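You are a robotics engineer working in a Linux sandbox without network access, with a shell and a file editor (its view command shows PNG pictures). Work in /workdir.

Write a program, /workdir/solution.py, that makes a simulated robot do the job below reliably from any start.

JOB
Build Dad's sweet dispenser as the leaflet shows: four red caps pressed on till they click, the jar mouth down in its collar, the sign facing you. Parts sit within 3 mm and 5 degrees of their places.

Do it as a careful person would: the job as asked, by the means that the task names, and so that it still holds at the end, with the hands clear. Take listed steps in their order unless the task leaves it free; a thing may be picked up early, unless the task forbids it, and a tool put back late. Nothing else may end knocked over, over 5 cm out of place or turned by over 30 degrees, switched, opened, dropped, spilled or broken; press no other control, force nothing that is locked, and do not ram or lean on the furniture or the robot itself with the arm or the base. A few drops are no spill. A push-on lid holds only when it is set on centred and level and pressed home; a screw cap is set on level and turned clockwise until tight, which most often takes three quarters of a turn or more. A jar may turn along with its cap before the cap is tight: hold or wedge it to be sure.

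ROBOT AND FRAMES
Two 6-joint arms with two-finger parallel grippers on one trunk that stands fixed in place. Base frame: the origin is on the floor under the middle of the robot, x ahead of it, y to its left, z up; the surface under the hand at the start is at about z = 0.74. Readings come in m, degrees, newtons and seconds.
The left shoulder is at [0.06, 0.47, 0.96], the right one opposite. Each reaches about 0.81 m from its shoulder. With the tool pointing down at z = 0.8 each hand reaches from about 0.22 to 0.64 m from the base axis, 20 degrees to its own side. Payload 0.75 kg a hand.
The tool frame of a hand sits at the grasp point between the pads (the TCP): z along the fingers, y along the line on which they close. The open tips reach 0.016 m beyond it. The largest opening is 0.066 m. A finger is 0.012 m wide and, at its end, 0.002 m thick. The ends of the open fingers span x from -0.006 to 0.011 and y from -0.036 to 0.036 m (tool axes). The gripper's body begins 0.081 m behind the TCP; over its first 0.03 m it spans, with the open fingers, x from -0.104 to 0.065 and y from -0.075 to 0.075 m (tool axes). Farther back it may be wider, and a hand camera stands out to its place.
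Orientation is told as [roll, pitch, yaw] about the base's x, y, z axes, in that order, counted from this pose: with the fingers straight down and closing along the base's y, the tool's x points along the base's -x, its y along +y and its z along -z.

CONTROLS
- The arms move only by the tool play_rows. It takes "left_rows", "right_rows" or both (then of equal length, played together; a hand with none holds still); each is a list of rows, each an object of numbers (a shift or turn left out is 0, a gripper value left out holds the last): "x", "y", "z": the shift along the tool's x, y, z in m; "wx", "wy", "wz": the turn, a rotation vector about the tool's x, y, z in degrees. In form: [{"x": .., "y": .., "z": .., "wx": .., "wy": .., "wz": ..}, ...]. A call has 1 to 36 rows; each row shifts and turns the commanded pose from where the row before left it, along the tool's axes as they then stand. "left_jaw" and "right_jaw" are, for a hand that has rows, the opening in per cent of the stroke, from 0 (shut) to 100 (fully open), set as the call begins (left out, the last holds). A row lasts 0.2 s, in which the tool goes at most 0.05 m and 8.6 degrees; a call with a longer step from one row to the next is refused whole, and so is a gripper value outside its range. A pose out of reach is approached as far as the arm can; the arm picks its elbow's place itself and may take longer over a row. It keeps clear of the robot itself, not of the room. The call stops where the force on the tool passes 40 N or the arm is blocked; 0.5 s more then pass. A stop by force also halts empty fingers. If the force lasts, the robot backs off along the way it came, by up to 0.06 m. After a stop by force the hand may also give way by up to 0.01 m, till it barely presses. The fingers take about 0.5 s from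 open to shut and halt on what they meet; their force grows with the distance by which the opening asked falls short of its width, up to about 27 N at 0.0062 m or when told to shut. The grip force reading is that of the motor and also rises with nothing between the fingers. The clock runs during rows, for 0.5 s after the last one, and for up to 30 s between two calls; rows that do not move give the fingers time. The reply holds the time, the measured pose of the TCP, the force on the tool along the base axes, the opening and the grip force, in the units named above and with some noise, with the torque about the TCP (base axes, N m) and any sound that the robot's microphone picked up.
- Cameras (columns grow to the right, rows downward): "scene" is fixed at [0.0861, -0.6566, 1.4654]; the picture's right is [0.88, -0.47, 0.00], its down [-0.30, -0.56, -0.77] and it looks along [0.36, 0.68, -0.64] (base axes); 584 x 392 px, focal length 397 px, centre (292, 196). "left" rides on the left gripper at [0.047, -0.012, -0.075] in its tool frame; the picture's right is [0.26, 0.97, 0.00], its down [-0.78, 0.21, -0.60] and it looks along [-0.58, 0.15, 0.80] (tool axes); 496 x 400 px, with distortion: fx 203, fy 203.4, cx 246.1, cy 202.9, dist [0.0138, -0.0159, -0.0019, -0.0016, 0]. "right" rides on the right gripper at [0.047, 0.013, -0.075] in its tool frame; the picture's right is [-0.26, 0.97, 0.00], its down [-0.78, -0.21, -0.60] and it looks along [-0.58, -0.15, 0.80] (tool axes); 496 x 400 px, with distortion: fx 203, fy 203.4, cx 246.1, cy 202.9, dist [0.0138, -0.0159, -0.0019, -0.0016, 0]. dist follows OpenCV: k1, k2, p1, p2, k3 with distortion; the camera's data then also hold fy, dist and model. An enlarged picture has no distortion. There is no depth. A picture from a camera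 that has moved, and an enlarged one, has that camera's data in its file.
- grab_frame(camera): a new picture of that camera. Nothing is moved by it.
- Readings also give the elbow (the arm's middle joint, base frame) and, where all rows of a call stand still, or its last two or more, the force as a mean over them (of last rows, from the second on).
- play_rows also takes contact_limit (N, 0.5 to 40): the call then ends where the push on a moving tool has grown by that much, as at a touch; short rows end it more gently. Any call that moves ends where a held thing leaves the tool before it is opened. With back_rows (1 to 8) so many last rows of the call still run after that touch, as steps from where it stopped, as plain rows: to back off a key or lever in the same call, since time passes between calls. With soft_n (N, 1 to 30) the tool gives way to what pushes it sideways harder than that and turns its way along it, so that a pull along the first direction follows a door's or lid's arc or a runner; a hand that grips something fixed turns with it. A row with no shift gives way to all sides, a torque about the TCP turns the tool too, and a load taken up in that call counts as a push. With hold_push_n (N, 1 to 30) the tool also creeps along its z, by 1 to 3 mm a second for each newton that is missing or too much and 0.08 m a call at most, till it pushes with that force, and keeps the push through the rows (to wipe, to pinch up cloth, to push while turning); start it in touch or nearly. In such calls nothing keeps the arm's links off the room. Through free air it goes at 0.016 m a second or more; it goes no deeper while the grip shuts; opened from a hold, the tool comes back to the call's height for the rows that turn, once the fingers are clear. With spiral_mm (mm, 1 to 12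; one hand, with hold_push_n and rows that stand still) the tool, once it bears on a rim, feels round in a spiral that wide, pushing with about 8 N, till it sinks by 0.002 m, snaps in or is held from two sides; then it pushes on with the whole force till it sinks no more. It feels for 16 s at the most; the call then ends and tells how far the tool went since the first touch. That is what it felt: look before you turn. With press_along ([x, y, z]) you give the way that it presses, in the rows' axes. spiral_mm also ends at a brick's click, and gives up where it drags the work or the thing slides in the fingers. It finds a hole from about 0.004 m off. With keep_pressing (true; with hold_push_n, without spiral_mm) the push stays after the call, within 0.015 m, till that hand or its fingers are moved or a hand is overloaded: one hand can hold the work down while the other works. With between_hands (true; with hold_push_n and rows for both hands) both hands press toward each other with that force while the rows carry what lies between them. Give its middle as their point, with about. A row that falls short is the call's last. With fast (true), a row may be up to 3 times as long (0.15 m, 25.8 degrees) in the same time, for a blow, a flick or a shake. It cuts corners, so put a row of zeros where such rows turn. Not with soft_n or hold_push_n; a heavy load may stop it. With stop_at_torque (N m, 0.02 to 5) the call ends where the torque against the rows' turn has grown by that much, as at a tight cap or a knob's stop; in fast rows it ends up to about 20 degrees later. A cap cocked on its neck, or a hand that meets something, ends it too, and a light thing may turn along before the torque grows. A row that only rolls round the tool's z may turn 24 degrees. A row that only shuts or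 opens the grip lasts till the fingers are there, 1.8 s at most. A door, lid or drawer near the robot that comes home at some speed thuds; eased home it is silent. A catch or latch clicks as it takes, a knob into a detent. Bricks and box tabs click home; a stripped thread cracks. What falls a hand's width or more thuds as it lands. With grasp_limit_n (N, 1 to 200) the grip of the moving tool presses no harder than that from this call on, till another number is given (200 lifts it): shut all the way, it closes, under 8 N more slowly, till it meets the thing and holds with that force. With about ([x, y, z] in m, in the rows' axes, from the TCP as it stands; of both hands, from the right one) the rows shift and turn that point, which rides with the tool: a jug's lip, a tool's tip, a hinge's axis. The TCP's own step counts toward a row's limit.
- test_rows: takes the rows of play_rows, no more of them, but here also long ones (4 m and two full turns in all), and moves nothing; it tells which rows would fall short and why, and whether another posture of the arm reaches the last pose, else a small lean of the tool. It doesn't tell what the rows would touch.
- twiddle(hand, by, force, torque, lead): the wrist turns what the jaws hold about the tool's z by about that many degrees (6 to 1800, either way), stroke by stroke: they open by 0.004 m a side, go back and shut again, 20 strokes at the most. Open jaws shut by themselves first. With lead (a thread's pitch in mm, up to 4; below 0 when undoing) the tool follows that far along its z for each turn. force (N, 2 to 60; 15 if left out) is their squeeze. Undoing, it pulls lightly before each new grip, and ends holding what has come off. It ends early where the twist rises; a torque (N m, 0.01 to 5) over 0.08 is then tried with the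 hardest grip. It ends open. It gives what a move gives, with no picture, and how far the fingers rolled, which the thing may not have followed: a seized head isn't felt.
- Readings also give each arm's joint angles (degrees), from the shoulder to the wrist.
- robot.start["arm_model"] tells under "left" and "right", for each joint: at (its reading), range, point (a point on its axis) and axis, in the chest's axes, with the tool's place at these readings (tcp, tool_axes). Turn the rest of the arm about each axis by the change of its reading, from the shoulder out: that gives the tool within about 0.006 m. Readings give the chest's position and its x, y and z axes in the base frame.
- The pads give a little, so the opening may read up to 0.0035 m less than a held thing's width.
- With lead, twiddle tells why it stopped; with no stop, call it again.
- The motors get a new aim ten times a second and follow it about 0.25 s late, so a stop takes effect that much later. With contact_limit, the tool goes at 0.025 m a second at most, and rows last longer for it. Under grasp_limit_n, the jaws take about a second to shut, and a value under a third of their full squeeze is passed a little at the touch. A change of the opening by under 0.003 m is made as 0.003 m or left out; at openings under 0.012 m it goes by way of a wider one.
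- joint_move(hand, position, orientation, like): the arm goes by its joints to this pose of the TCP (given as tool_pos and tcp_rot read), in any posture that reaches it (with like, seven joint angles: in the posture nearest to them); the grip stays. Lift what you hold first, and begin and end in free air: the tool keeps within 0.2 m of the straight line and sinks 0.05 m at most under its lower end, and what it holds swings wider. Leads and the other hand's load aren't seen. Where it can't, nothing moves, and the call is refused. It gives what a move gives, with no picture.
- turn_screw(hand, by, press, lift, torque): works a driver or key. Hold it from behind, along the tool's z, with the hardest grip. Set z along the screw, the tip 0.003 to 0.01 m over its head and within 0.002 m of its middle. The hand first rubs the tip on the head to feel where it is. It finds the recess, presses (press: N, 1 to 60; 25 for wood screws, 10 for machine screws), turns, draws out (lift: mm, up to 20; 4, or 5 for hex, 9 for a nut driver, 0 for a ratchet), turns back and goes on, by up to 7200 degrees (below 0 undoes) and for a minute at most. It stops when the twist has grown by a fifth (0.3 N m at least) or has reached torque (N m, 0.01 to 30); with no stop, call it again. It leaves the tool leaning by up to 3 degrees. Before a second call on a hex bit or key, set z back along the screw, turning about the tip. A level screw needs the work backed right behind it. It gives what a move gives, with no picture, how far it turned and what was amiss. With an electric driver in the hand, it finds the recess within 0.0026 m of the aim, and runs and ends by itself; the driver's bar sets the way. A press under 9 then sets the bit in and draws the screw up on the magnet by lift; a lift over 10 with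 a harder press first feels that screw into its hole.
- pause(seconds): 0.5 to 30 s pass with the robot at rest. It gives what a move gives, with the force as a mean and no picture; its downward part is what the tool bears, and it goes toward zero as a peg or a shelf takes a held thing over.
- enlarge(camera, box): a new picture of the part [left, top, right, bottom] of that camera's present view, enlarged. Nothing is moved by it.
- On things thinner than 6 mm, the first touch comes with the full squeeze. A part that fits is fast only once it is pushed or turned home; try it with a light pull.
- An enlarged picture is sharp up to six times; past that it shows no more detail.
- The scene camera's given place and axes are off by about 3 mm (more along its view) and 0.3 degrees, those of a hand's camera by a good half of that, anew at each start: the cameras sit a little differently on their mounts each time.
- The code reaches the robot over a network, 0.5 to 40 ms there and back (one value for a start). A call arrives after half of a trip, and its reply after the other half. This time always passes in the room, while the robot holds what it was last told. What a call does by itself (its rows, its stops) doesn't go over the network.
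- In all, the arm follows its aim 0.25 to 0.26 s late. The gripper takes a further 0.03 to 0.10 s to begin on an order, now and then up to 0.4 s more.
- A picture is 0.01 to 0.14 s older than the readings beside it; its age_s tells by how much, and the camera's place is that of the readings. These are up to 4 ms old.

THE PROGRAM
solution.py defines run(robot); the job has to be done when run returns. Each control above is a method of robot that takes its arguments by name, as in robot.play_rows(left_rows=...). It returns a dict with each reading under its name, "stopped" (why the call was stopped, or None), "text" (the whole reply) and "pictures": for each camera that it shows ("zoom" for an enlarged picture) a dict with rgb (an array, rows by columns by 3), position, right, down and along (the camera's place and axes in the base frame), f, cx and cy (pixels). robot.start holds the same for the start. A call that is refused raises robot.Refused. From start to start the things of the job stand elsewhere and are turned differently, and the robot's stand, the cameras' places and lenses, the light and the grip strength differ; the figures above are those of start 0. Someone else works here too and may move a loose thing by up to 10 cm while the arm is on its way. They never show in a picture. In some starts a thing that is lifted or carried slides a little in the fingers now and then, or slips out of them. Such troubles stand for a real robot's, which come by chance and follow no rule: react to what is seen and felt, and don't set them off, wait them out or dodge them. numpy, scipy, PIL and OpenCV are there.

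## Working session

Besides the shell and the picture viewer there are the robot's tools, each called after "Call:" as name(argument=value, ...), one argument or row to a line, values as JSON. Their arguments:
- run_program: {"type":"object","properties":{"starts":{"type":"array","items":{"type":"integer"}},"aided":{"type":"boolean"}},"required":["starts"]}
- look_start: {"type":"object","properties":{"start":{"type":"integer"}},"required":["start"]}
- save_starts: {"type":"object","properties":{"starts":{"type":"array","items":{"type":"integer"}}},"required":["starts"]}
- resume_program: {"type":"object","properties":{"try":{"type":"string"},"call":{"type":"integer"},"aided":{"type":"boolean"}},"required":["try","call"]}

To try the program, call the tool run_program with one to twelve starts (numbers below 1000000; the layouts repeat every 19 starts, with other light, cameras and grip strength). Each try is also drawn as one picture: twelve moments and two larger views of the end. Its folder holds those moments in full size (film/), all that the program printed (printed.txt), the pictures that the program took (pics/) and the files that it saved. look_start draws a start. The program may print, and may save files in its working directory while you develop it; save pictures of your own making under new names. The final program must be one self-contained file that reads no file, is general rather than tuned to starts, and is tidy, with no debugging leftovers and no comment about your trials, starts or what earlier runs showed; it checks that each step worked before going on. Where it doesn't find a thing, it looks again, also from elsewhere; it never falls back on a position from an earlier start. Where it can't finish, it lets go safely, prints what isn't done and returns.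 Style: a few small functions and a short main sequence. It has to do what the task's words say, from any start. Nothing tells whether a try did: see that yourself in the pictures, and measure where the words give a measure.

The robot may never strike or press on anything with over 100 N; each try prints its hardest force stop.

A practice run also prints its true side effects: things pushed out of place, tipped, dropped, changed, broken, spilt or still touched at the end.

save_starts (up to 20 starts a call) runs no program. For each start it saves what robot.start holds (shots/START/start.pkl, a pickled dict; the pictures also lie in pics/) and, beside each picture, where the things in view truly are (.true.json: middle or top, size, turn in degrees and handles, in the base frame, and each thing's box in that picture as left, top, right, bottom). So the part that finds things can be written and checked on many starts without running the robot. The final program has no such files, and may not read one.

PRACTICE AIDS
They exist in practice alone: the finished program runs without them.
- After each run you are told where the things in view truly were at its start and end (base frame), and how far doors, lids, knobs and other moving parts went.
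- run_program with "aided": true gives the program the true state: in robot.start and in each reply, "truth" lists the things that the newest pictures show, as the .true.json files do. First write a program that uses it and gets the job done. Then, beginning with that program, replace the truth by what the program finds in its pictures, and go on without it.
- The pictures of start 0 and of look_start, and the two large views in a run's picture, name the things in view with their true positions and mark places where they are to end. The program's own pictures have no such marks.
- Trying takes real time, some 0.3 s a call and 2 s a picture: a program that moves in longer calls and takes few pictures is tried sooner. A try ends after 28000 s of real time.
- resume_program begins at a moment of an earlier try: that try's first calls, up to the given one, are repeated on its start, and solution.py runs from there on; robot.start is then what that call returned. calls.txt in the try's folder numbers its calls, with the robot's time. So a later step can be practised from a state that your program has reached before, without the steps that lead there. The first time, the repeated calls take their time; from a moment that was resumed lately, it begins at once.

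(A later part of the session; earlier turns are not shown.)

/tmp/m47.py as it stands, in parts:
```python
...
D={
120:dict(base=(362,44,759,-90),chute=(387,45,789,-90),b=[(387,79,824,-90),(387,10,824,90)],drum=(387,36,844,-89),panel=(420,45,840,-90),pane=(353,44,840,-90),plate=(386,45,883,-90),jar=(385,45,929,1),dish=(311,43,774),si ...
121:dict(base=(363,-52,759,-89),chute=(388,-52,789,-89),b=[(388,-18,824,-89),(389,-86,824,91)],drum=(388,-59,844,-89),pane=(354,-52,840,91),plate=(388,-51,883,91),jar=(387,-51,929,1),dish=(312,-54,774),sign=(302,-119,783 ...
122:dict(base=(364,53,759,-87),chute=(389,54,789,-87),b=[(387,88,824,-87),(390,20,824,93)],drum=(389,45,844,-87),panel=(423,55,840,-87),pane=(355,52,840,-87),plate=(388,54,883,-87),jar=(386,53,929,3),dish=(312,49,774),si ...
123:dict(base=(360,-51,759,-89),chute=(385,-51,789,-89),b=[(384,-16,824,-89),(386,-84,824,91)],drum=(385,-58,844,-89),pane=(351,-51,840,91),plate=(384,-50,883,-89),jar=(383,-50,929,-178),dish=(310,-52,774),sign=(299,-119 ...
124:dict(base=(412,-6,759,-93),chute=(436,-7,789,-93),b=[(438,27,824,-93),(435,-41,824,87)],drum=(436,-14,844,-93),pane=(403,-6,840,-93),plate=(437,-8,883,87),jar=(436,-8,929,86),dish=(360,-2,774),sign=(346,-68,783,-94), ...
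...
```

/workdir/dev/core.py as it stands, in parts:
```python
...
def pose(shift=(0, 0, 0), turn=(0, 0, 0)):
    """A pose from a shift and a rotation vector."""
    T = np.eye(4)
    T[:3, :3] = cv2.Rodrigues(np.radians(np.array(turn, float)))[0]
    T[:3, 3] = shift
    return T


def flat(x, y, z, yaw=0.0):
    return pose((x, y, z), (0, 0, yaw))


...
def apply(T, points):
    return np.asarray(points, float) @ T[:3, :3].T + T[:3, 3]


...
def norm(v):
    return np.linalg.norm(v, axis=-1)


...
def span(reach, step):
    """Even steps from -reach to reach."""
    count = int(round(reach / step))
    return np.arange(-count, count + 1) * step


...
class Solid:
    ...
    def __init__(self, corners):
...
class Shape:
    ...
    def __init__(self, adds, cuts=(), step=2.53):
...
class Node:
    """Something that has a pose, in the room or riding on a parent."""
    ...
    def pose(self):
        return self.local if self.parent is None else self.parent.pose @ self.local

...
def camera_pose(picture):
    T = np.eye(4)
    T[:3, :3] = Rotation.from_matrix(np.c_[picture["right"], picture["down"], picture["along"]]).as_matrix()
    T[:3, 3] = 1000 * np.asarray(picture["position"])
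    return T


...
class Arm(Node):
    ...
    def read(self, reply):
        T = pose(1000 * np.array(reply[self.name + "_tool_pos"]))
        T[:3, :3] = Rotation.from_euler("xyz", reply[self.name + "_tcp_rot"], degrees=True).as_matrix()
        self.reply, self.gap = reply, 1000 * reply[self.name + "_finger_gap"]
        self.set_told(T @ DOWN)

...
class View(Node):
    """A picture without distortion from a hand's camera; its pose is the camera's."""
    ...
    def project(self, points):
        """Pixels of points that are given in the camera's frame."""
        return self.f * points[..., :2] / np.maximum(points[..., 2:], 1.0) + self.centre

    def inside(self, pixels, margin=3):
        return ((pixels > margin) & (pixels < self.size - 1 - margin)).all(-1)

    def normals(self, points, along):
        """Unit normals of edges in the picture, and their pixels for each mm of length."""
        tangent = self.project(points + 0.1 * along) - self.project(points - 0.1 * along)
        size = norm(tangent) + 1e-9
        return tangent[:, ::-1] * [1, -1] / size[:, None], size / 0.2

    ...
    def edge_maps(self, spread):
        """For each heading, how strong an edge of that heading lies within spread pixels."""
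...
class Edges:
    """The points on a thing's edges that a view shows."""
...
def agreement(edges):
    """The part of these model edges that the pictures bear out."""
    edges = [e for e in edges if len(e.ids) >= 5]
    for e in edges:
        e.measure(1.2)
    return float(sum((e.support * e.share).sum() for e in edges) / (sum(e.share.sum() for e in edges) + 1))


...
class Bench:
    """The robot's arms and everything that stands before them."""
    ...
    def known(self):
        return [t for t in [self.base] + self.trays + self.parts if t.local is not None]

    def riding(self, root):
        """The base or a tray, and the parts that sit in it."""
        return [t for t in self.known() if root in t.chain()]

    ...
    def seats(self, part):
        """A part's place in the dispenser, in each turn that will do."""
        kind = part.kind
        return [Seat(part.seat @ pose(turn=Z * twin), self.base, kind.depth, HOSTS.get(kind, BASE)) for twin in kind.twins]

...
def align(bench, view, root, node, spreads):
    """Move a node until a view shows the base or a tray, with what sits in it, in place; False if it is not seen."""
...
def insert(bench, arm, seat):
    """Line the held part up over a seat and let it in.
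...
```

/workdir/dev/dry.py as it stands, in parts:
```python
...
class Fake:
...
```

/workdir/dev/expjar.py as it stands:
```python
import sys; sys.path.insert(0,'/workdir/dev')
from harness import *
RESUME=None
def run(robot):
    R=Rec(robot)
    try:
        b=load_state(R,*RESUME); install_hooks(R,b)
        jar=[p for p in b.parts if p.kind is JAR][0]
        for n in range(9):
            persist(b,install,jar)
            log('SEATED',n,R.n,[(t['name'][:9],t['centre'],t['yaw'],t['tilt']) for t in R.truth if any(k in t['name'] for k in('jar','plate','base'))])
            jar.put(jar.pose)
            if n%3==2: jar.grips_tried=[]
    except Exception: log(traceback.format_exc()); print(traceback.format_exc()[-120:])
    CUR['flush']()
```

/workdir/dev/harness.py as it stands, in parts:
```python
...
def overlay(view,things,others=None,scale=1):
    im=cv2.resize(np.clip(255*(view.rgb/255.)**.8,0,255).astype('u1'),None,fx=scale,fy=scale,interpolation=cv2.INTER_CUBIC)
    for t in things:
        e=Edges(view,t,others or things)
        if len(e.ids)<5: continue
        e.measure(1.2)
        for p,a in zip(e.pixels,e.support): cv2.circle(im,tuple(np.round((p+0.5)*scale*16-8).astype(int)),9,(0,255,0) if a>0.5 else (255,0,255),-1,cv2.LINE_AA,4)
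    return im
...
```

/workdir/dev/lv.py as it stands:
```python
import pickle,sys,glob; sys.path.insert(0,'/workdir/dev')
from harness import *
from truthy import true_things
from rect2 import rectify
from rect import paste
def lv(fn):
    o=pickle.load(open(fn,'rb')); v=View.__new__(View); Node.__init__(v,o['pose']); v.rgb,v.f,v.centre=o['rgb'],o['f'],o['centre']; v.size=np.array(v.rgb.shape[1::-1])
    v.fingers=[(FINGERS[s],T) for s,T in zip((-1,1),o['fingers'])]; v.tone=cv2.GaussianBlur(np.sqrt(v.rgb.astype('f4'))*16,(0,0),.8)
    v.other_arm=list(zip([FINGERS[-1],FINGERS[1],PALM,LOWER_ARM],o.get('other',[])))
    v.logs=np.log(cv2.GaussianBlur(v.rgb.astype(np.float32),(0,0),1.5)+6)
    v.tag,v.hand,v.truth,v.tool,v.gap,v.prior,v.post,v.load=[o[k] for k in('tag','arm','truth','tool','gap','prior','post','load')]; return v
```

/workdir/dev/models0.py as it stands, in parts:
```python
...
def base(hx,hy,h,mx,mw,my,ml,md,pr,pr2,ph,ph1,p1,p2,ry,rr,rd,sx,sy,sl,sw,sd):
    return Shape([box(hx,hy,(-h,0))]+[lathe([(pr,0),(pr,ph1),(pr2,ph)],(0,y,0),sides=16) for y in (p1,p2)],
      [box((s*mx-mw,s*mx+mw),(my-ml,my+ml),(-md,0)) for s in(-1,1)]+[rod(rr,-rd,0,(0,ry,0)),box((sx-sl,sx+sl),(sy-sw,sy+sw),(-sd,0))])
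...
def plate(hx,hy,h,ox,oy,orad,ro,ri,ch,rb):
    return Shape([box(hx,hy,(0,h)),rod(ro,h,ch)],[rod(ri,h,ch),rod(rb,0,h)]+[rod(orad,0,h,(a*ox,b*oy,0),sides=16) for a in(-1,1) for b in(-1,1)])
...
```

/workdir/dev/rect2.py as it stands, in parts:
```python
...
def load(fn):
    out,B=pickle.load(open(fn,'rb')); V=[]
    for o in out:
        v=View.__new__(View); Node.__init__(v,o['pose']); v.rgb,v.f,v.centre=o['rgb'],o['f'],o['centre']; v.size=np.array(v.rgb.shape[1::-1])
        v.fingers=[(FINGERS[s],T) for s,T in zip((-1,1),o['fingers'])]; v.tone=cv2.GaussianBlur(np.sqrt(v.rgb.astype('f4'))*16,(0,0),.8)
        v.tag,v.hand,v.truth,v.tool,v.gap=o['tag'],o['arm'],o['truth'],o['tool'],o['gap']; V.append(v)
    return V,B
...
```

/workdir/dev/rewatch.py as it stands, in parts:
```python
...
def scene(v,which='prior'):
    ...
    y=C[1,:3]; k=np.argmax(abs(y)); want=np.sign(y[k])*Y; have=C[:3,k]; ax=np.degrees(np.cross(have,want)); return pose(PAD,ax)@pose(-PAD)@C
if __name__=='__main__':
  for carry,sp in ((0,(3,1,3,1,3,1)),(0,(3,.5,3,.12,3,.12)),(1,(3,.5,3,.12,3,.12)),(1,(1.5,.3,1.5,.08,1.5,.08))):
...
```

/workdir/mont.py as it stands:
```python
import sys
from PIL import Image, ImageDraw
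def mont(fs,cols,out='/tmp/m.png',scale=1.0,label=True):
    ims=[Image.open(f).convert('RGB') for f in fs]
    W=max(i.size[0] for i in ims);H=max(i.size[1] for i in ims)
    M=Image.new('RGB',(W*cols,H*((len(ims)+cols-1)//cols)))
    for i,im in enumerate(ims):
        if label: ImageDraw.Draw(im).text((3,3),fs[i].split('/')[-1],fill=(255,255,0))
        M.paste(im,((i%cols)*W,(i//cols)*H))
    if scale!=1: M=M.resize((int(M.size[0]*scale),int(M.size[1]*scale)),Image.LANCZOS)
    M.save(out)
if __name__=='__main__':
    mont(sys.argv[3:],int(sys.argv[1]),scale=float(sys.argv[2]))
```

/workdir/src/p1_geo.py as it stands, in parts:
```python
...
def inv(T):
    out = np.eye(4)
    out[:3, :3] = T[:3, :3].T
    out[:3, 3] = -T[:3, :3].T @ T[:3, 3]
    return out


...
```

Call:
resume_program(
  try="044_start108",
  call=637,
  aided=true,
)

```text
start 108: the program ran to its end; ended at 2375 s after 552 calls; force stops 0; side effects: none; picture: runs/051_start108/film.png
truly, at the start (base frame, m): oak dispenser base middle [0.519, 0.018, 0.759], turned -76.0 degrees; sweet chute middle [0.546, 0.23, 0.765], turned -90.0 degrees; grooved side board middle [0.546, 0.345, 0.816], turned -90.0 degrees; grooved side board middle [0.545, 0.415, 0.816], turned -90.0 degrees; dosing drum middle [0.4, 0.262, 0.773], turned -90.0 degrees; dispenser panel middle [0.58, -0.27, 0.78], turned -90.0 degrees; acrylic pane middle [0.58, -0.362, 0.78], turned -90.0 degrees; collared top plate middle [0.425, -0.217, 0.759], turned -136.0 degrees; upturned glass jar middle [0.358, -0.377, 0.793], turned -109.0 degrees; sweet dish middle [0.434, 0.393, 0.755], turned 18.0 degrees; chalkboard sign middle [0.58, -0.178, 0.773], turned -90.0 degrees; dowel cap middle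 [0.51, -0.162, 0.754], turned -90.0 degrees; dowel cap middle [0.435, -0.367, 0.754], turned 148.0 degrees; dowel cap middle [0.51, -0.222, 0.754], turned -90.0 degrees; dowel cap middle [0.478, -0.338, 0.754], turned -23.0 degrees; fittings tray middle [0.475, -0.27, 0.751], turned -90.0 degrees
truly, at the end (base frame, m): oak dispenser base middle [0.37, 0.015, 0.759], turned -89.0 degrees; sweet chute middle [0.395, 0.015, 0.789], turned -89.0 degrees; grooved side board middle [0.396, -0.019, 0.824], turned 91.0 degrees; grooved side board middle [0.394, 0.049, 0.824], turned -89.0 degrees; dosing drum middle [0.395, 0.008, 0.844], turned -89.0 degrees; acrylic pane middle [0.361, 0.014, 0.84], turned -89.0 degrees; collared top plate middle [0.395, 0.014, 0.883], turned 91.0 degrees; upturned glass jar middle [0.396, 0.013, 0.929], turned -89.0 degrees; sweet dish middle [0.435, 0.393, 0.755], turned 18.0 degrees; chalkboard sign middle [0.58, -0.178, 0.773], turned -90.0 degrees; dowel cap middle [0.376, -0.019, 0.89], turned -31.0 degrees; dowel cap middle [0.374, 0.049, 0.89], turned 15.0 degrees; dowel cap middle [0.416, -0.019, 0.89], turned 30.0 degrees; dowel cap middle [0.414, 0.049, 0.89], turned 176.0 degrees; woodwork tray middle [0.477, 0.314, 0.759], turned -89.0 degrees; fittings tray middle [0.475, -0.27, 0.751], turned -90.0 degrees
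```

```bash
cd /workdir; cat runs/051_start108/printed.txt; grep -E "SEATED|inspect|lifted|plan jar|STUCK|look jar" runs/051_start108/log.txt | sed -E 's/ +/ /g' | cut -c1-220
```

```text
#637 plan jar right True 4.3 [ 0. -9.4 80.5 -104.1 -104.1 -37.9]
#640 look jar 8.6 [-0.7 0.4 0.1 -0.1 -0.1 -1.3]
#646 lifted jar [8.3] 1.0
#675 inspect jar [7.9 5.3 4.5 3.9 4.1 3.5 3.6] [-0.5 -1.9 -0.2 -0.8 -0.3 -0.2]
SEATED 0 675 [('oak dispe', [0.37, 0.015, 0.759], -89.0, 0), ('collared ', [0.394, 0.014, 0.883], 91.0, 0), ('upturned ', [0.393, 0.013, 0.929], -179.0, 0)]
#675 plan jar left True 2.7 [ 0. 8.1 82. 110.4 -110.4 29.6]
#678 look jar 7.8 [-1. -2.2 0.1 -0.4 -0.1 1. ]
#685 lifted jar [7.8] 1.0
#738 inspect jar [7.8 7.2 6.4 5.9 4.7 4.5 3.8] [ 0.4 -1.6 0.3 -1. -0.2 0.6]
SEATED 1 738 [('oak dispe', [0.37, 0.015, 0.759], -89.0, 0), ('collared ', [0.394, 0.014, 0.883], 91.0, 0), ('upturned ', [0.393, 0.013, 0.929], 180.0, 0)]
#738 plan jar left True 2.9 [ 0. 2.9 85. 110.4 110.4 -29.6]
#741 look jar 7.3 [ 0.3 -1. -0.1 0.1 0.4 -1.1]
#749 lifted jar [6.3 2.8 2.4 2.4 1.7 3. ] 1.0
#783 inspect jar [7.8 5.7 4.9 5.7 5. 4.1 3.9] [ 1. -1.2 -0.1 -0.6 -0.5 0.6]
SEATED 2 783 [('oak dispe', [0.37, 0.015, 0.759], -89.0, 0), ('collared ', [0.395, 0.015, 0.883], 91.0, 0), ('upturned ', [0.396, 0.014, 0.929], -180.0, 0)]
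#783 plan jar left True 2.7 [ 0. 8.1 82. 110.4 -110.4 29.6]
#786 look jar 7.3 [ 0.8 -0.1 -0.5 0.1 -0.1 0.1]
#792 lifted jar [8.1] 1.0
#870 inspect jar [8. 6.2 5.1 2.3 4. 4.1 3. ] [-0.7 -0.5 -0.5 -0.5 0.5 0.5]
SEATED 3 870 [('oak dispe', [0.37, 0.015, 0.759], -89.0, 0), ('collared ', [0.395, 0.015, 0.883], 91.0, 0), ('upturned ', [0.394, 0.014, 0.929], -178.0, 0)]
#870 plan jar left True 2.9 [ -8.1 0. 82. 173.9 0. 46.6]
#874 look jar 7.4 [-1.1 0.2 0.2 -0. -0.1 -0.4]
#880 lifted jar [6.8 4.9 3.1 4. 3.2 1.4 1.4] 1.0
#971 inspect jar [8.2] [ 0.5 -1. -0.3 -0.4 -0.1 0.4]
SEATED 4 971 [('oak dispe', [0.37, 0.015, 0.759], -89.0, 0), ('collared ', [0.395, 0.014, 0.883], 91.0, 0), ('upturned ', [0.393, 0.014, 0.929], 91.0, 0)]
#971 plan jar left True 2.7 [ 0. -8.1 82. -110.4 -110.4 -29.6]
#975 look jar 7.5 [-0.3 -1.3 0.4 0.2 -0.1 1. ]
#982 lifted jar [5.8 2.3 3.6 3.6 1.2 1.1] 1.0
#1021 inspect jar [7.8 6.2 5.2 4.8 4. 4.5 3.4] [ 0.7 0.4 -0.2 -0.4 -0.7 -0. ]
SEATED 5 1021 [('oak dispe', [0.37, 0.015, 0.759], -89.0, 0), ('collared ', [0.395, 0.015, 0.883], 91.0, 0), ('upturned ', [0.396, 0.014, 0.929], 1.0, 0)]
#1021 plan jar left True 2.7 [ 0. -8.1 82. -110.4 -110.4 -29.6]
#1024 look jar 7.6 [-0.5 1.1 -0.3 -0.1 0.1 0.5]
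#1030 lifted jar [8.] 1.0
#1065 inspect jar [7.8 6.2 6.5 6.4 6. 5.5 4.1] [-0.1 1.2 -0.1 0.5 -0.4 0.3]
SEATED 6 1065 [('oak dispe', [0.37, 0.015, 0.759], -89.0, 0), ('collared ', [0.394, 0.014, 0.883], 91.0, 0), ('upturned ', [0.393, 0.014, 0.929], 1.0, 0)]
#1065 plan jar left True 2.9 [ 0. -2.9 85. -110.4 110.4 29.6]
#1068 look jar 7.9 [-0.1 1.6 -0.3 -0.5 -0.3 0.8]
#1074 lifted jar [8.] 1.0
#1122 inspect jar [8.4] [-1.1 -0.5 -0.2 -0.6 -0.6 0.9]
SEATED 7 1122 [('oak dispe', [0.37, 0.015, 0.759], -89.0, 0), ('collared ', [0.395, 0.015, 0.883], 91.0, 0), ('upturned ', [0.396, 0.016, 0.929], 1.0, 0)]
#1122 plan jar left True 2.9 [ 8.1 0. 82. -0. -150. -0. ]
#1125 look jar 6.8 [-2. -1.5 -0.4 -0.1 0.2 2. ]
#1131 lifted jar [6. 5.1 2.5 3.2 2.9 2.5 0.9] 1.0
#1189 inspect jar [6.7 5.8 4.2 4. 4.4 4.2 3.4] [-1.4 0.5 -0.4 0.7 0.2 1.4]
SEATED 8 1189 [('oak dispe', [0.37, 0.015, 0.759], -89.0, 0), ('collared ', [0.395, 0.014, 0.883], 91.0, 0), ('upturned ', [0.396, 0.013, 0.929], -89.0, 0)]
```

```bash
cd /workdir/dev && cat > jartest.py <<'E'
from rewatch import *
import re,sys
run=sys.argv[1]
for l in open('/workdir/runs/%s/log.txt'%run):
    if not l.startswith('SEATED'): continue
    n=int(l.split()[2]); tr=eval(l.split(None,3)[3]); T={t[0][:3]:np.array(t[1])*1000 for t in tr}
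    V=[lv('/workdir/runs/%s/v/%03d.pkl'%(run,k)) for k in (n-1,n) if os.path.exists('/workdir/runs/%s/v/%03d.pkl'%(run,k))]
    b=scene(V[0],'post'); jar=[p for p in b.parts if p.kind is JAR][0]; plate=[p for p in b.parts if p.kind is PLATE][0]
    seat=min(b.seats(jar),key=lambda s:norm(six(inv(s.pose)@jar.pose)[3:])); jar.put(seat.pose)
    for v in V[1:]: align(b,v,b.base,v,ASKEW)
    out=[]
    for vs,sp in ((V,SETTLED),(V,(2,2,.3,.1,.1,2)),(V[:1],(2,2,.3,.1,.1,2)),(V[1:],(2,2,.3,.1,.1,2))):
        jar.put(seat.pose); fit(vs,[jar],{jar:sp},b.known()); out.append((jar.middle-apply(seat.pose,jar.shape.middle))[:2])
    print(n,len(V),'truth',(T['upt']-T['oak'])[:2]-[25,0],'plate',(T['col']-T['oak'])[:2]-[25,0],'| loose',out[0],'level',out[1],'own',out[2],'watcher',out[3])
E
python3 jartest.py 051_start108
```

```text
675 2 truth [-2. -2.] plate [-1. -1.] | loose [-0.1  -1.29] level [-0.05 -1.19] own [-0.08 -1.02] watcher [ 0.45 -1.49]
738 2 truth [-2. -2.] plate [-1. -1.] | loose [ 0.14 -1.14] level [ 0.21 -1.28] own [ 0.18 -1.31] watcher [ 1.11 -0.87]
783 2 truth [ 1. -1.] plate [0. 0.] | loose [ 0.9  -0.54] level [ 1.01 -0.47] own [0.44 0.57] watcher [ 1.32 -0.46]
870 2 truth [-1. -1.] plate [0. 0.] | loose [-0.49 -0.54] level [-0.25 -0.3 ] own [-0.16 -0.09] watcher [-0.41 -0.59]
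971 2 truth [-2. -1.] plate [ 0. -1.] | loose [-0.84 -0.9 ] level [-0.69 -0.99] own [-0.46 -0.93] watcher [-0.69 -0.52]
1021 2 truth [ 1. -1.] plate [0. 0.] | loose [-0.42 -0.78] level [-0.12 -1.07] own [-0.11 -1.11] watcher [ 0.72 -1.51]
1065 2 truth [-2. -1.] plate [-1. -1.] | loose [-0.32 -1.22] level [-0.12 -0.98] own [-0.34 -0.71] watcher [ 1.24 -0.75]
1122 2 truth [1. 1.] plate [0. 0.] | loose [1.81 0.3 ] level [2.02 0.22] own [1.44 0.48] watcher [2.58 0.29]
1189 2 truth [ 1. -2.] plate [ 0. -1.] | loose [ 0.1  -1.15] level [ 0.45 -1.07] own [ 0.44 -0.82] watcher [ 0.12 -1.97]
```

```bash
cd /workdir/dev && cat lv.py; cat /workdir/runs/047_start128/pics/$(ls /workdir/runs/047_start128/pics | grep zoom.json | tail -1); for s in 120 121 122 123 124 125 126 127 128 129; do echo -n "$s: "; ls /workdir/runs/047_start$s/pics | grep zoom.png | sort -t_ -k1,1n | tail -6 | tr '\n' ' '; echo; done
```

```text
import pickle,sys,glob; sys.path.insert(0,'/workdir/dev')
from harness import *
from truthy import true_things
from rect2 import rectify
from rect import paste
def lv(fn):
    o=pickle.load(open(fn,'rb')); v=View.__new__(View); Node.__init__(v,o['pose']); v.rgb,v.f,v.centre=o['rgb'],o['f'],o['centre']; v.size=np.array(v.rgb.shape[1::-1])
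    v.fingers=[(FINGERS[s],T) for s,T in zip((-1,1),o['fingers'])]; v.tone=cv2.GaussianBlur(np.sqrt(v.rgb.astype('f4'))*16,(0,0),.8)
    v.other_arm=list(zip([FINGERS[-1],FINGERS[1],PALM,LOWER_ARM],o.get('other',[])))
    v.logs=np.log(cv2.GaussianBlur(v.rgb.astype(np.float32),(0,0),1.5)+6)
    v.tag,v.hand,v.truth,v.tool,v.gap,v.prior,v.post,v.load=[o[k] for k in('tag','arm','truth','tool','gap','prior','post','load')]; return v
{"position": [0.1276, -0.0492, 1.0239], "right": [-0.4451, 0.7674, -0.4616], "down": [0.0884, 0.5506, 0.8301], "along": [0.8911, 0.3287, -0.3128], "f": 296.2, "cx": 190.6, "cy": 306.7, "age_s": 0.04}120: 852_zoom.png 853_zoom.png 856_zoom.png 858_zoom.png 861_zoom.png 864_zoom.png 
121: 822_zoom.png 823_zoom.png 826_zoom.png 828_zoom.png 832_zoom.png 834_zoom.png 
122: 986_zoom.png 987_zoom.png 990_zoom.png 992_zoom.png 996_zoom.png 998_zoom.png 
123: 857_zoom.png 858_zoom.png 861_zoom.png 863_zoom.png 866_zoom.png 868_zoom.png 
124: 932_zoom.png 933_zoom.png 936_zoom.png 938_zoom.png 941_zoom.png 943_zoom.png 
125: 945_zoom.png 946_zoom.png 949_zoom.png 951_zoom.png 954_zoom.png 956_zoom.png 
126: 801_zoom.png 802_zoom.png 805_zoom.png 807_zoom.png 810_zoom.png 812_zoom.png 
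127: 858_zoom.png 859_zoom.png 862_zoom.png 864_zoom.png 867_zoom.png 869_zoom.png 
128: 884_zoom.png 885_zoom.png 888_zoom.png 890_zoom.png 893_zoom.png 895_zoom.png 
129: 884_zoom.png 885_zoom.png 888_zoom.png 890_zoom.png 893_zoom.png 895_zoom.png 
```

```bash
cd /workdir/dev && cat > revviews.py <<'E'
from rewatch import *
import json,sys
from PIL import Image
src=open('/tmp/m47.py').read(); exec(src[:src.index('S=dict')])
F={}
for f in sorted(glob.glob('/workdir/runs/044_start104/v/*.pkl'))[-4:]:
    o=pickle.load(open(f,'rb')); F[o['arm']]=o['fingers']
def built(s):
    b=Bench(Fake(1)); x,y,_,a=D[s]['base']; b.base.put(flat(x,y,770,a))
    for p in b.parts: p.put(b.base.pose@p.seat,b.base)
    return b
def mk(f,hand):
    d=json.load(open(f[:-3]+'json')); v=View.__new__(View); Node.__init__(v,camera_pose(d)); v.rgb=np.array(Image.open(f).convert('RGB')); v.f=d['f']; v.centre=np.array([d['cx'],d['cy']])-.5; v.size=np.array(v.rgb.shape[1::-1])
    v.fingers=[(FINGERS[s],T) for s,T in zip((-1,1),F[hand])]; v.other_arm=[]; v.tone=cv2.GaussianBlur(np.sqrt(v.rgb.astype('f4'))*16,(0,0),.8); v.logs=np.log(cv2.GaussianBlur(v.rgb.astype(np.float32),(0,0),1.5)+6); return v
def files(s): return sorted(glob.glob('/workdir/runs/047_start%d/pics/*zoom.png'%s),key=lambda f:int(f.split('/')[-1].split('_')[0]))[-4:]
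if __name__=='__main__':
  for s in map(int,sys.argv[1:]):
    b=built(s); things=[t for t in b.known() if not t.kind.clear]; out=[]
    for f,hand in zip(files(s),('left','left','right','right')):
        v=mk(f,hand); T0=v.pose; maps=v.edge_maps(3); E=[Edges(v,t,b.known()) for t in things]
        P=np.vstack([apply(e.thing.pose,e.thing.shape.points[e.ids]) for e in E]); A=np.vstack([e.thing.shape.along[e.ids]@e.thing.pose[:3,:3].T for e in E]); W=np.concatenate([e.thing.shape.length[e.ids] for e in E])
        Pc=apply(inv(T0),P); nrm,sc=v.normals(Pc,A@T0[:3,:3]); h=np.round(np.arctan2(nrm[:,1],nrm[:,0])*HEADINGS/np.pi).astype(int)%HEADINGS; c=[]
        for r in itertools.product(span(9,.75),span(9,.75),span(7.5,2.5)):
            px=v.project(Pc@pose(turn=r)[:3,:3]); ok=v.inside(px); u,w=px[ok].round().astype(int).T
            c.append(((maps[h[ok],w,u]*(W*sc)[ok]).sum(),r))
        res=[]
        for _,r in sorted(c,reverse=True)[:3]:
            v.local=T0@pose(turn=r); fit([v],things,{v:(15,15,15,4,4,4)},b.known(),WIDE[2:]); res.append((fit([v],things,{v:(8,8,8,2,2,2)},b.known()),v.local))
        sc,T=max(res,key=lambda r:r[0]); out.append(T); print(s,hand,'%.2f'%sc,end=' | ',flush=True)
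    print(); pickle.dump(out,open('/tmp/rev%d.pkl'%s,'wb'))
E
(timeout 560 python3 revviews.py 120 121 122 123 124 > /tmp/l1.txt 2>&1 & timeout 560 python3 revviews.py 125 126 127 128 129 > /tmp/l2.txt 2>&1; wait); cat /tmp/l1.txt /tmp/l2.txt; cd /workdir; python3 mont.py 4 0.9 runs/047_start128/pics/{888,890,893,895}_zoom.png runs/047_start121/pics/{826,828,832,834}_zoom.png
```

```text
120 left 0.86 | 120 left 0.93 | 120 right 0.91 | 120 right 0.94 | 
121 left 0.91 | 121 left 0.96 | 121 right 0.92 | 121 right 0.95 | 
122 left 0.87 | 122 left 0.91 | 122 right 0.89 | 122 right 0.93 | 
123 left 0.87 | 123 left 0.93 | 123 right 0.89 | 123 right 0.93 | 
124 left 0.89 | 124 left 0.94 | 124 right 0.89 | 124 right 0.94 | 
125 left 0.89 | 125 left 0.93 | 125 right 0.86 | 125 right 0.90 | 
126 left 0.85 | 126 left 0.93 | 126 right 0.92 | 126 right 0.95 | 
127 left 0.82 | 127 left 0.93 | 127 right 0.91 | 127 right 0.94 | 
128 left 0.87 | 128 left 0.93 | 128 right 0.87 | 128 right 0.93 | 
129 left 0.89 | 129 left 0.91 | 129 right 0.90 | 129 right 0.92 | 
```

View /tmp/m.png

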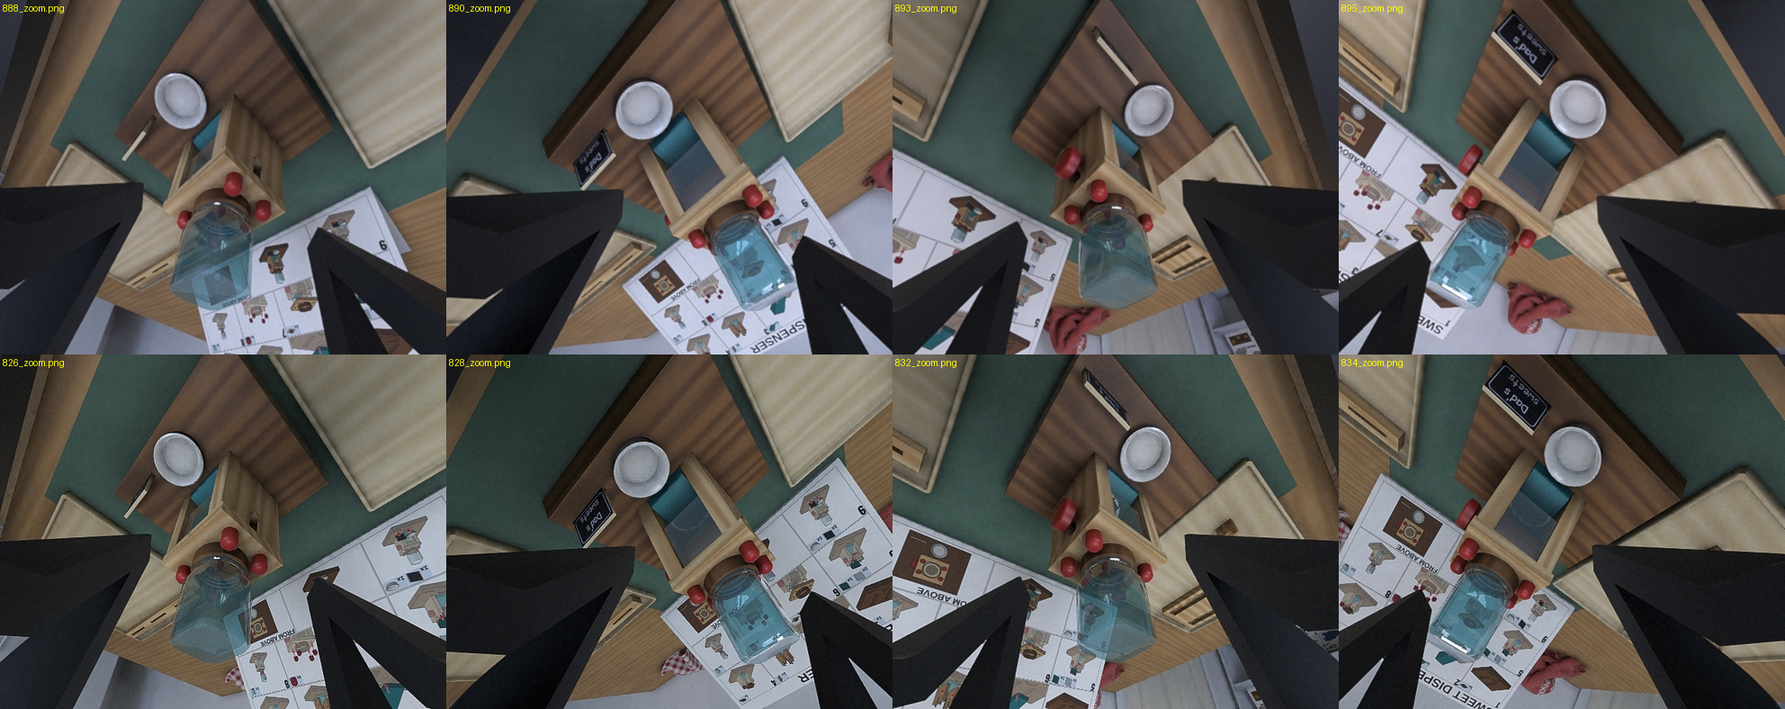

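```bash
cd /workdir/dev && cat > revfit.py <<'E'
from revviews import *
err={}
for s in D:
    V=[mk(f,h) for f,h in zip(files(s),('left','left','right','right'))]; Ts=pickle.load(open('/tmp/rev%d.pkl'%s,'rb')); row=[]
    b=built(s); jar=[p for p in b.parts if p.kind is JAR][0]; plate=[p for p in b.parts if p.kind is PLATE][0]
    tr=np.array(D[s]['jar'][:2])-jar.pose[:2,3]; tp=np.array(D[s]['plate'][:2])-plate.pose[:2,3]
    for name in ('jar','joint','jointz'):
        b=built(s); jar=[p for p in b.parts if p.kind is JAR][0]; plate=[p for p in b.parts if p.kind is PLATE][0]; J,P=jar.pose,plate.pose
        for v,T in zip(V,Ts): v.local=T
        L=(2,2,.2,.1,.1,2)
        if name=='jar': fit(V,[jar],{jar:L},b.known())
        else: fit(V,b.riding(b.base),{jar:L if name=='joint' else (2,2,2,.1,.1,2),plate:L,**{v:ASKEW for v in V}},b.known())
        e=(jar.pose-J)[:3,3]; row+=[name,e,(plate.pose-P)[:2,3] if name=='joint' else '']; err.setdefault(name,[]).append(e[:2]-tr)
    panel=[p for p in b.parts if p.kind is PANEL][0]
    print(s,'truth',tr,tp,*row,'panel',np.round([agreement([Edges(v,panel,b.known())]) for v in V],1))
for k,v in err.items(): print(k,np.mean(v,0),np.round(np.std(v,0),2).tolist())
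E
timeout 560 python3 revfit.py | sed -E 's/ +/ /g'
```

```text
120 truth [-2. 1.] [-1. 1.] jar [-0.88 0.45 0.03] joint [-1.28 0.69 -0.01] [-1.08 0.8 ] jointz [-1.27 0.74 -0.14] panel [0. 0. 0. 0.]
121 truth [-1. 0.56] [0. 0.56] jar [0.19 0.26 0.06] joint [-0.05 0.4 0.06] [-0.53 0.64] jointz [-0.14 0.42 0.13] panel [0. 0. 0. 0.]
122 truth [-2.97 -1.31] [-0.97 -0.31] jar [-0.96 -0.22 0.05] joint [-1.12 0.01 0.02] [-1.02 0.47] jointz [-1.14 0.01 0.04] panel [0. 0. 0. 0.]
123 truth [-2. 0.56] [-1. 0.56] jar [-0.71 0.34 0.03] joint [-1.09 0.4 -0.03] [-1.08 0. ] jointz [-1.06 0.37 -0.19] panel [0. 0. 0. 0.]
124 truth [-0.97 -0.69] [ 0.03 -0.69] jar [ 0.13 -0.62 -0.06] joint [ 0.15 -0.8 -0.02] [ 0.26 -0.81] jointz [ 0.17 -0.83 -0.08] panel [0. 0. 0. 0.]
125 truth [0. 2.44] [0. 0.44] jar [0.36 1.53 0.13] joint [0.37 1.75 0.09] [-0.06 0.79] jointz [0.3 1.75 0.21] panel [0. 0. 0. 0.]
126 truth [0. 0.] [-1. 0.] jar [ 0.87 -0.05 0.03] joint [ 0.48 0.08 -0.02] [-1.02 0.23] jointz [ 0.49 0.08 -0.09] panel [0. 0. 0. 0.]
127 truth [-1. 0.56] [0. 0.56] jar [-0.09 0.36 0.02] joint [ 0.2 0.55 -0.08] [-0.36 0.44] jointz [ 0.63 0.65 -0.82] panel [0.2 0. 0. 0. ]
128 truth [-3. -1.44] [-1. -0.44] jar [-0.44 -0.98 -0.01] joint [-0.61 -1.18 -0.04] [-0.38 -0.38] jointz [-0.47 -1.08 -0.25] panel [0. 0. 0. 0.]
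129 truth [0.03 1.31] [-0.97 1.31] jar [0.5 0.48 0.04] joint [0.32 0.61 0. ] [-0.71 0.63] jointz [ 0.31 0.63 -0.03] panel [0. 0. 0. 0.]
jar [ 1.18 -0.15] [0.63, 0.56]
joint [ 1.02 -0.05] [0.63, 0.54]
jointz [ 1.07 -0.03] [0.69, 0.54]
```

```bash
cd /workdir/dev && cat > /tmp/ov.py <<'E'
import sys; sys.path.insert(0,'/workdir/dev')
from rewatch import *
ims=[]
for n in (674,675,1121,1122):
    v=lv('/workdir/runs/051_start108/v/%03d.pkl'%n); b=scene(v,'post'); jar=[p for p in b.parts if p.kind is JAR][0]
    fit([v],[jar],{jar:(2,2,.2,.1,.1,2)},b.known())
    im=overlay(v,[jar],b.known(),3); px=v.project(apply(inv(v.pose),jar.corners))*3; lo=np.maximum(px.min(0)-30,0).astype(int); hi=(px.max(0)+30).astype(int)
    c=im[lo[1]:hi[1],lo[0]:hi[0]]; k=700/max(c.shape); c=cv2.resize(c,None,fx=k,fy=k,interpolation=cv2.INTER_AREA); o=np.zeros((700,700,3),'u1'); o[:c.shape[0],:c.shape[1]]=c[:700,:700]; ims.append(o)
cv2.imwrite('/tmp/m.png',np.vstack([np.hstack(ims[:2]),np.hstack(ims[2:])])[...,::-1])
E
python3 /tmp/ov.py; sed -n 108,205p ../src/p1_geo.py
```

```text
def rounded(half_x, half_y, radius, z):
    """A ring of corners: a rectangle with round corners at height z."""
    a = np.radians((np.arange(4)[:, None] * 90 + np.linspace(0, 90, 6)).ravel())
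    sx, sy = np.repeat([1, -1, -1, 1], 6), np.repeat([1, 1, -1, -1], 6)
    return np.c_[sx * (half_x - radius) + radius * np.cos(a), sy * (half_y - radius) + radius * np.sin(a), np.full(24, z)]


class Solid:
    """A convex solid: its face planes, and its edges with the normals beside them."""

    def __init__(self, corners):
        hull = ConvexHull(corners)
        self.corners, self.planes = corners, np.unique(hull.equations.round(5), axis=0)
        edges = {}
        for face, (ids, others) in enumerate(zip(hull.simplices, hull.neighbors)):
            for k, other in enumerate(others):
                n1, n2 = hull.equations[face, :3], hull.equations[other, :3]
                if n1 @ n2 < 0.9999:
                    edges[tuple(sorted(np.delete(ids, k)))] = (n1, n2)
        self.edges = [(corners[i], corners[j], *edges[i, j]) for i, j in sorted(edges)]

    def distance(self, points):
        """Signed distance, nearly; below 0 inside."""
        return (self.planes[:, :3] @ points.T + self.planes[:, 3:]).max(0)

    def crossing(self, eye, rays, grow):
        """Where rays enter and leave the solid, as parts of their length."""
        slope = self.planes[:, :3] @ rays.T
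        slope[np.abs(slope) < 1e-9] = 1e-9
        t = (grow - self.planes[:, :3] @ eye - self.planes[:, 3])[:, None] / slope
        return np.where(slope < 0, t, -np.inf).max(0), np.where(slope > 0, t, np.inf).min(0)


class Shape:
    """Convex solids with convex cuts, and points along all edges that a camera may see."""

    def __init__(self, adds, cuts=(), step=2.53):
        self.adds, self.cuts = [Solid(c) for c in adds], [Solid(c) for c in cuts]
        self.corners = np.vstack(adds)
        self.middle = (self.corners.min(0) + self.corners.max(0)) / 2
        self.radius = norm(self.corners - self.middle).max()
        rows = []
        for solid in self.adds + self.cuts:
            for a, b, n1, n2 in solid.edges:
                smooth, length = n1 @ n2 > 0.88, norm(b - a)
                count = 0 if smooth and solid in self.cuts else int(length / step) + 1
                rows += [np.r_[a + (k + 0.5) / count * (b - a), (b - a) / length, n1, n2, smooth, length / count]
                         for k in range(count)]
        rows = np.array(rows)
        across = np.cross(rows[:, 3:6], rows[:, 6:9])
        filled = sum(self.holds(rows[:, :3] + 0.15 * (np.cos(a) * rows[:, 6:9] + np.sin(a) * across)).astype(int)
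                     for a in (np.arange(16) + 0.5) * np.pi / 8)
        rows = rows[(filled > 0) & (filled < 16) & ((filled != 8) | (rows[:, 12] > 0))]
        self.points, self.along, self.n1, self.n2 = rows[:, 0:3], rows[:, 3:6], rows[:, 6:9], rows[:, 9:12]
        self.smooth, self.length = rows[:, 12] > 0, rows[:, 13]
        self.walls = [np.array([p for p in cut.planes if self.backs(cut, p)]) for cut in self.cuts]

    def backs(self, cut, plane):
        """Whether there is material behind this face of a cut."""
        face = cut.corners[np.abs(cut.corners @ plane[:3] + plane[3]) < 0.01]
        return self.holds((0.9 * face + 0.1 * face.mean(0)) + 0.3 * plane[:3]).any()

    def holds(self, points):
        inside = np.any([s.distance(points) < 0 for s in self.adds], axis=0)
        for cut in self.cuts:
            inside &= cut.distance(points) > 0
        return inside

    def distance(self, points):
        """Signed distance, nearly; below 0 inside."""
        distance = np.min([s.distance(points) for s in self.adds], axis=0)
        for walls in self.walls:
            distance = np.maximum(distance, -(walls[:, :3] @ points.T + walls[:, 3:]).max(0))
        return distance

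    def hides(self, eye, points, grow=-0.1):
        """Which of the points lie behind this shape as seen from the eye (all in its frame)."""
        rays = points - eye
        cuts = [c.crossing(eye, rays, 0.1) for c in self.cuts]
        hidden = np.zeros(len(points), bool)
        for solid in self.adds:
            enter, leave = solid.crossing(eye, rays, grow)
            enter, leave = np.maximum(enter, 0), np.minimum(leave, 0.999)
            for t in [enter] + [out for _, out in cuts]:
                solid_here = (t >= enter) & (t < leave)
                for a, b in cuts:
                    solid_here &= (t < a) | (t >= b)
                hidden |= solid_here
        return hidden

    def outline(self, eye, most=10000):
        """Indices of the edge points that show from the eye, thinned out evenly."""
        rays = self.points - eye
        rim = (rays * self.n1).sum(1) * (rays * self.n2).sum(1) < 0
        ids = np.flatnonzero(~self.smooth | rim)
        ids = ids[::len(ids) // most + 1]
        return ids[~self.hides(eye, self.points[ids])]
```

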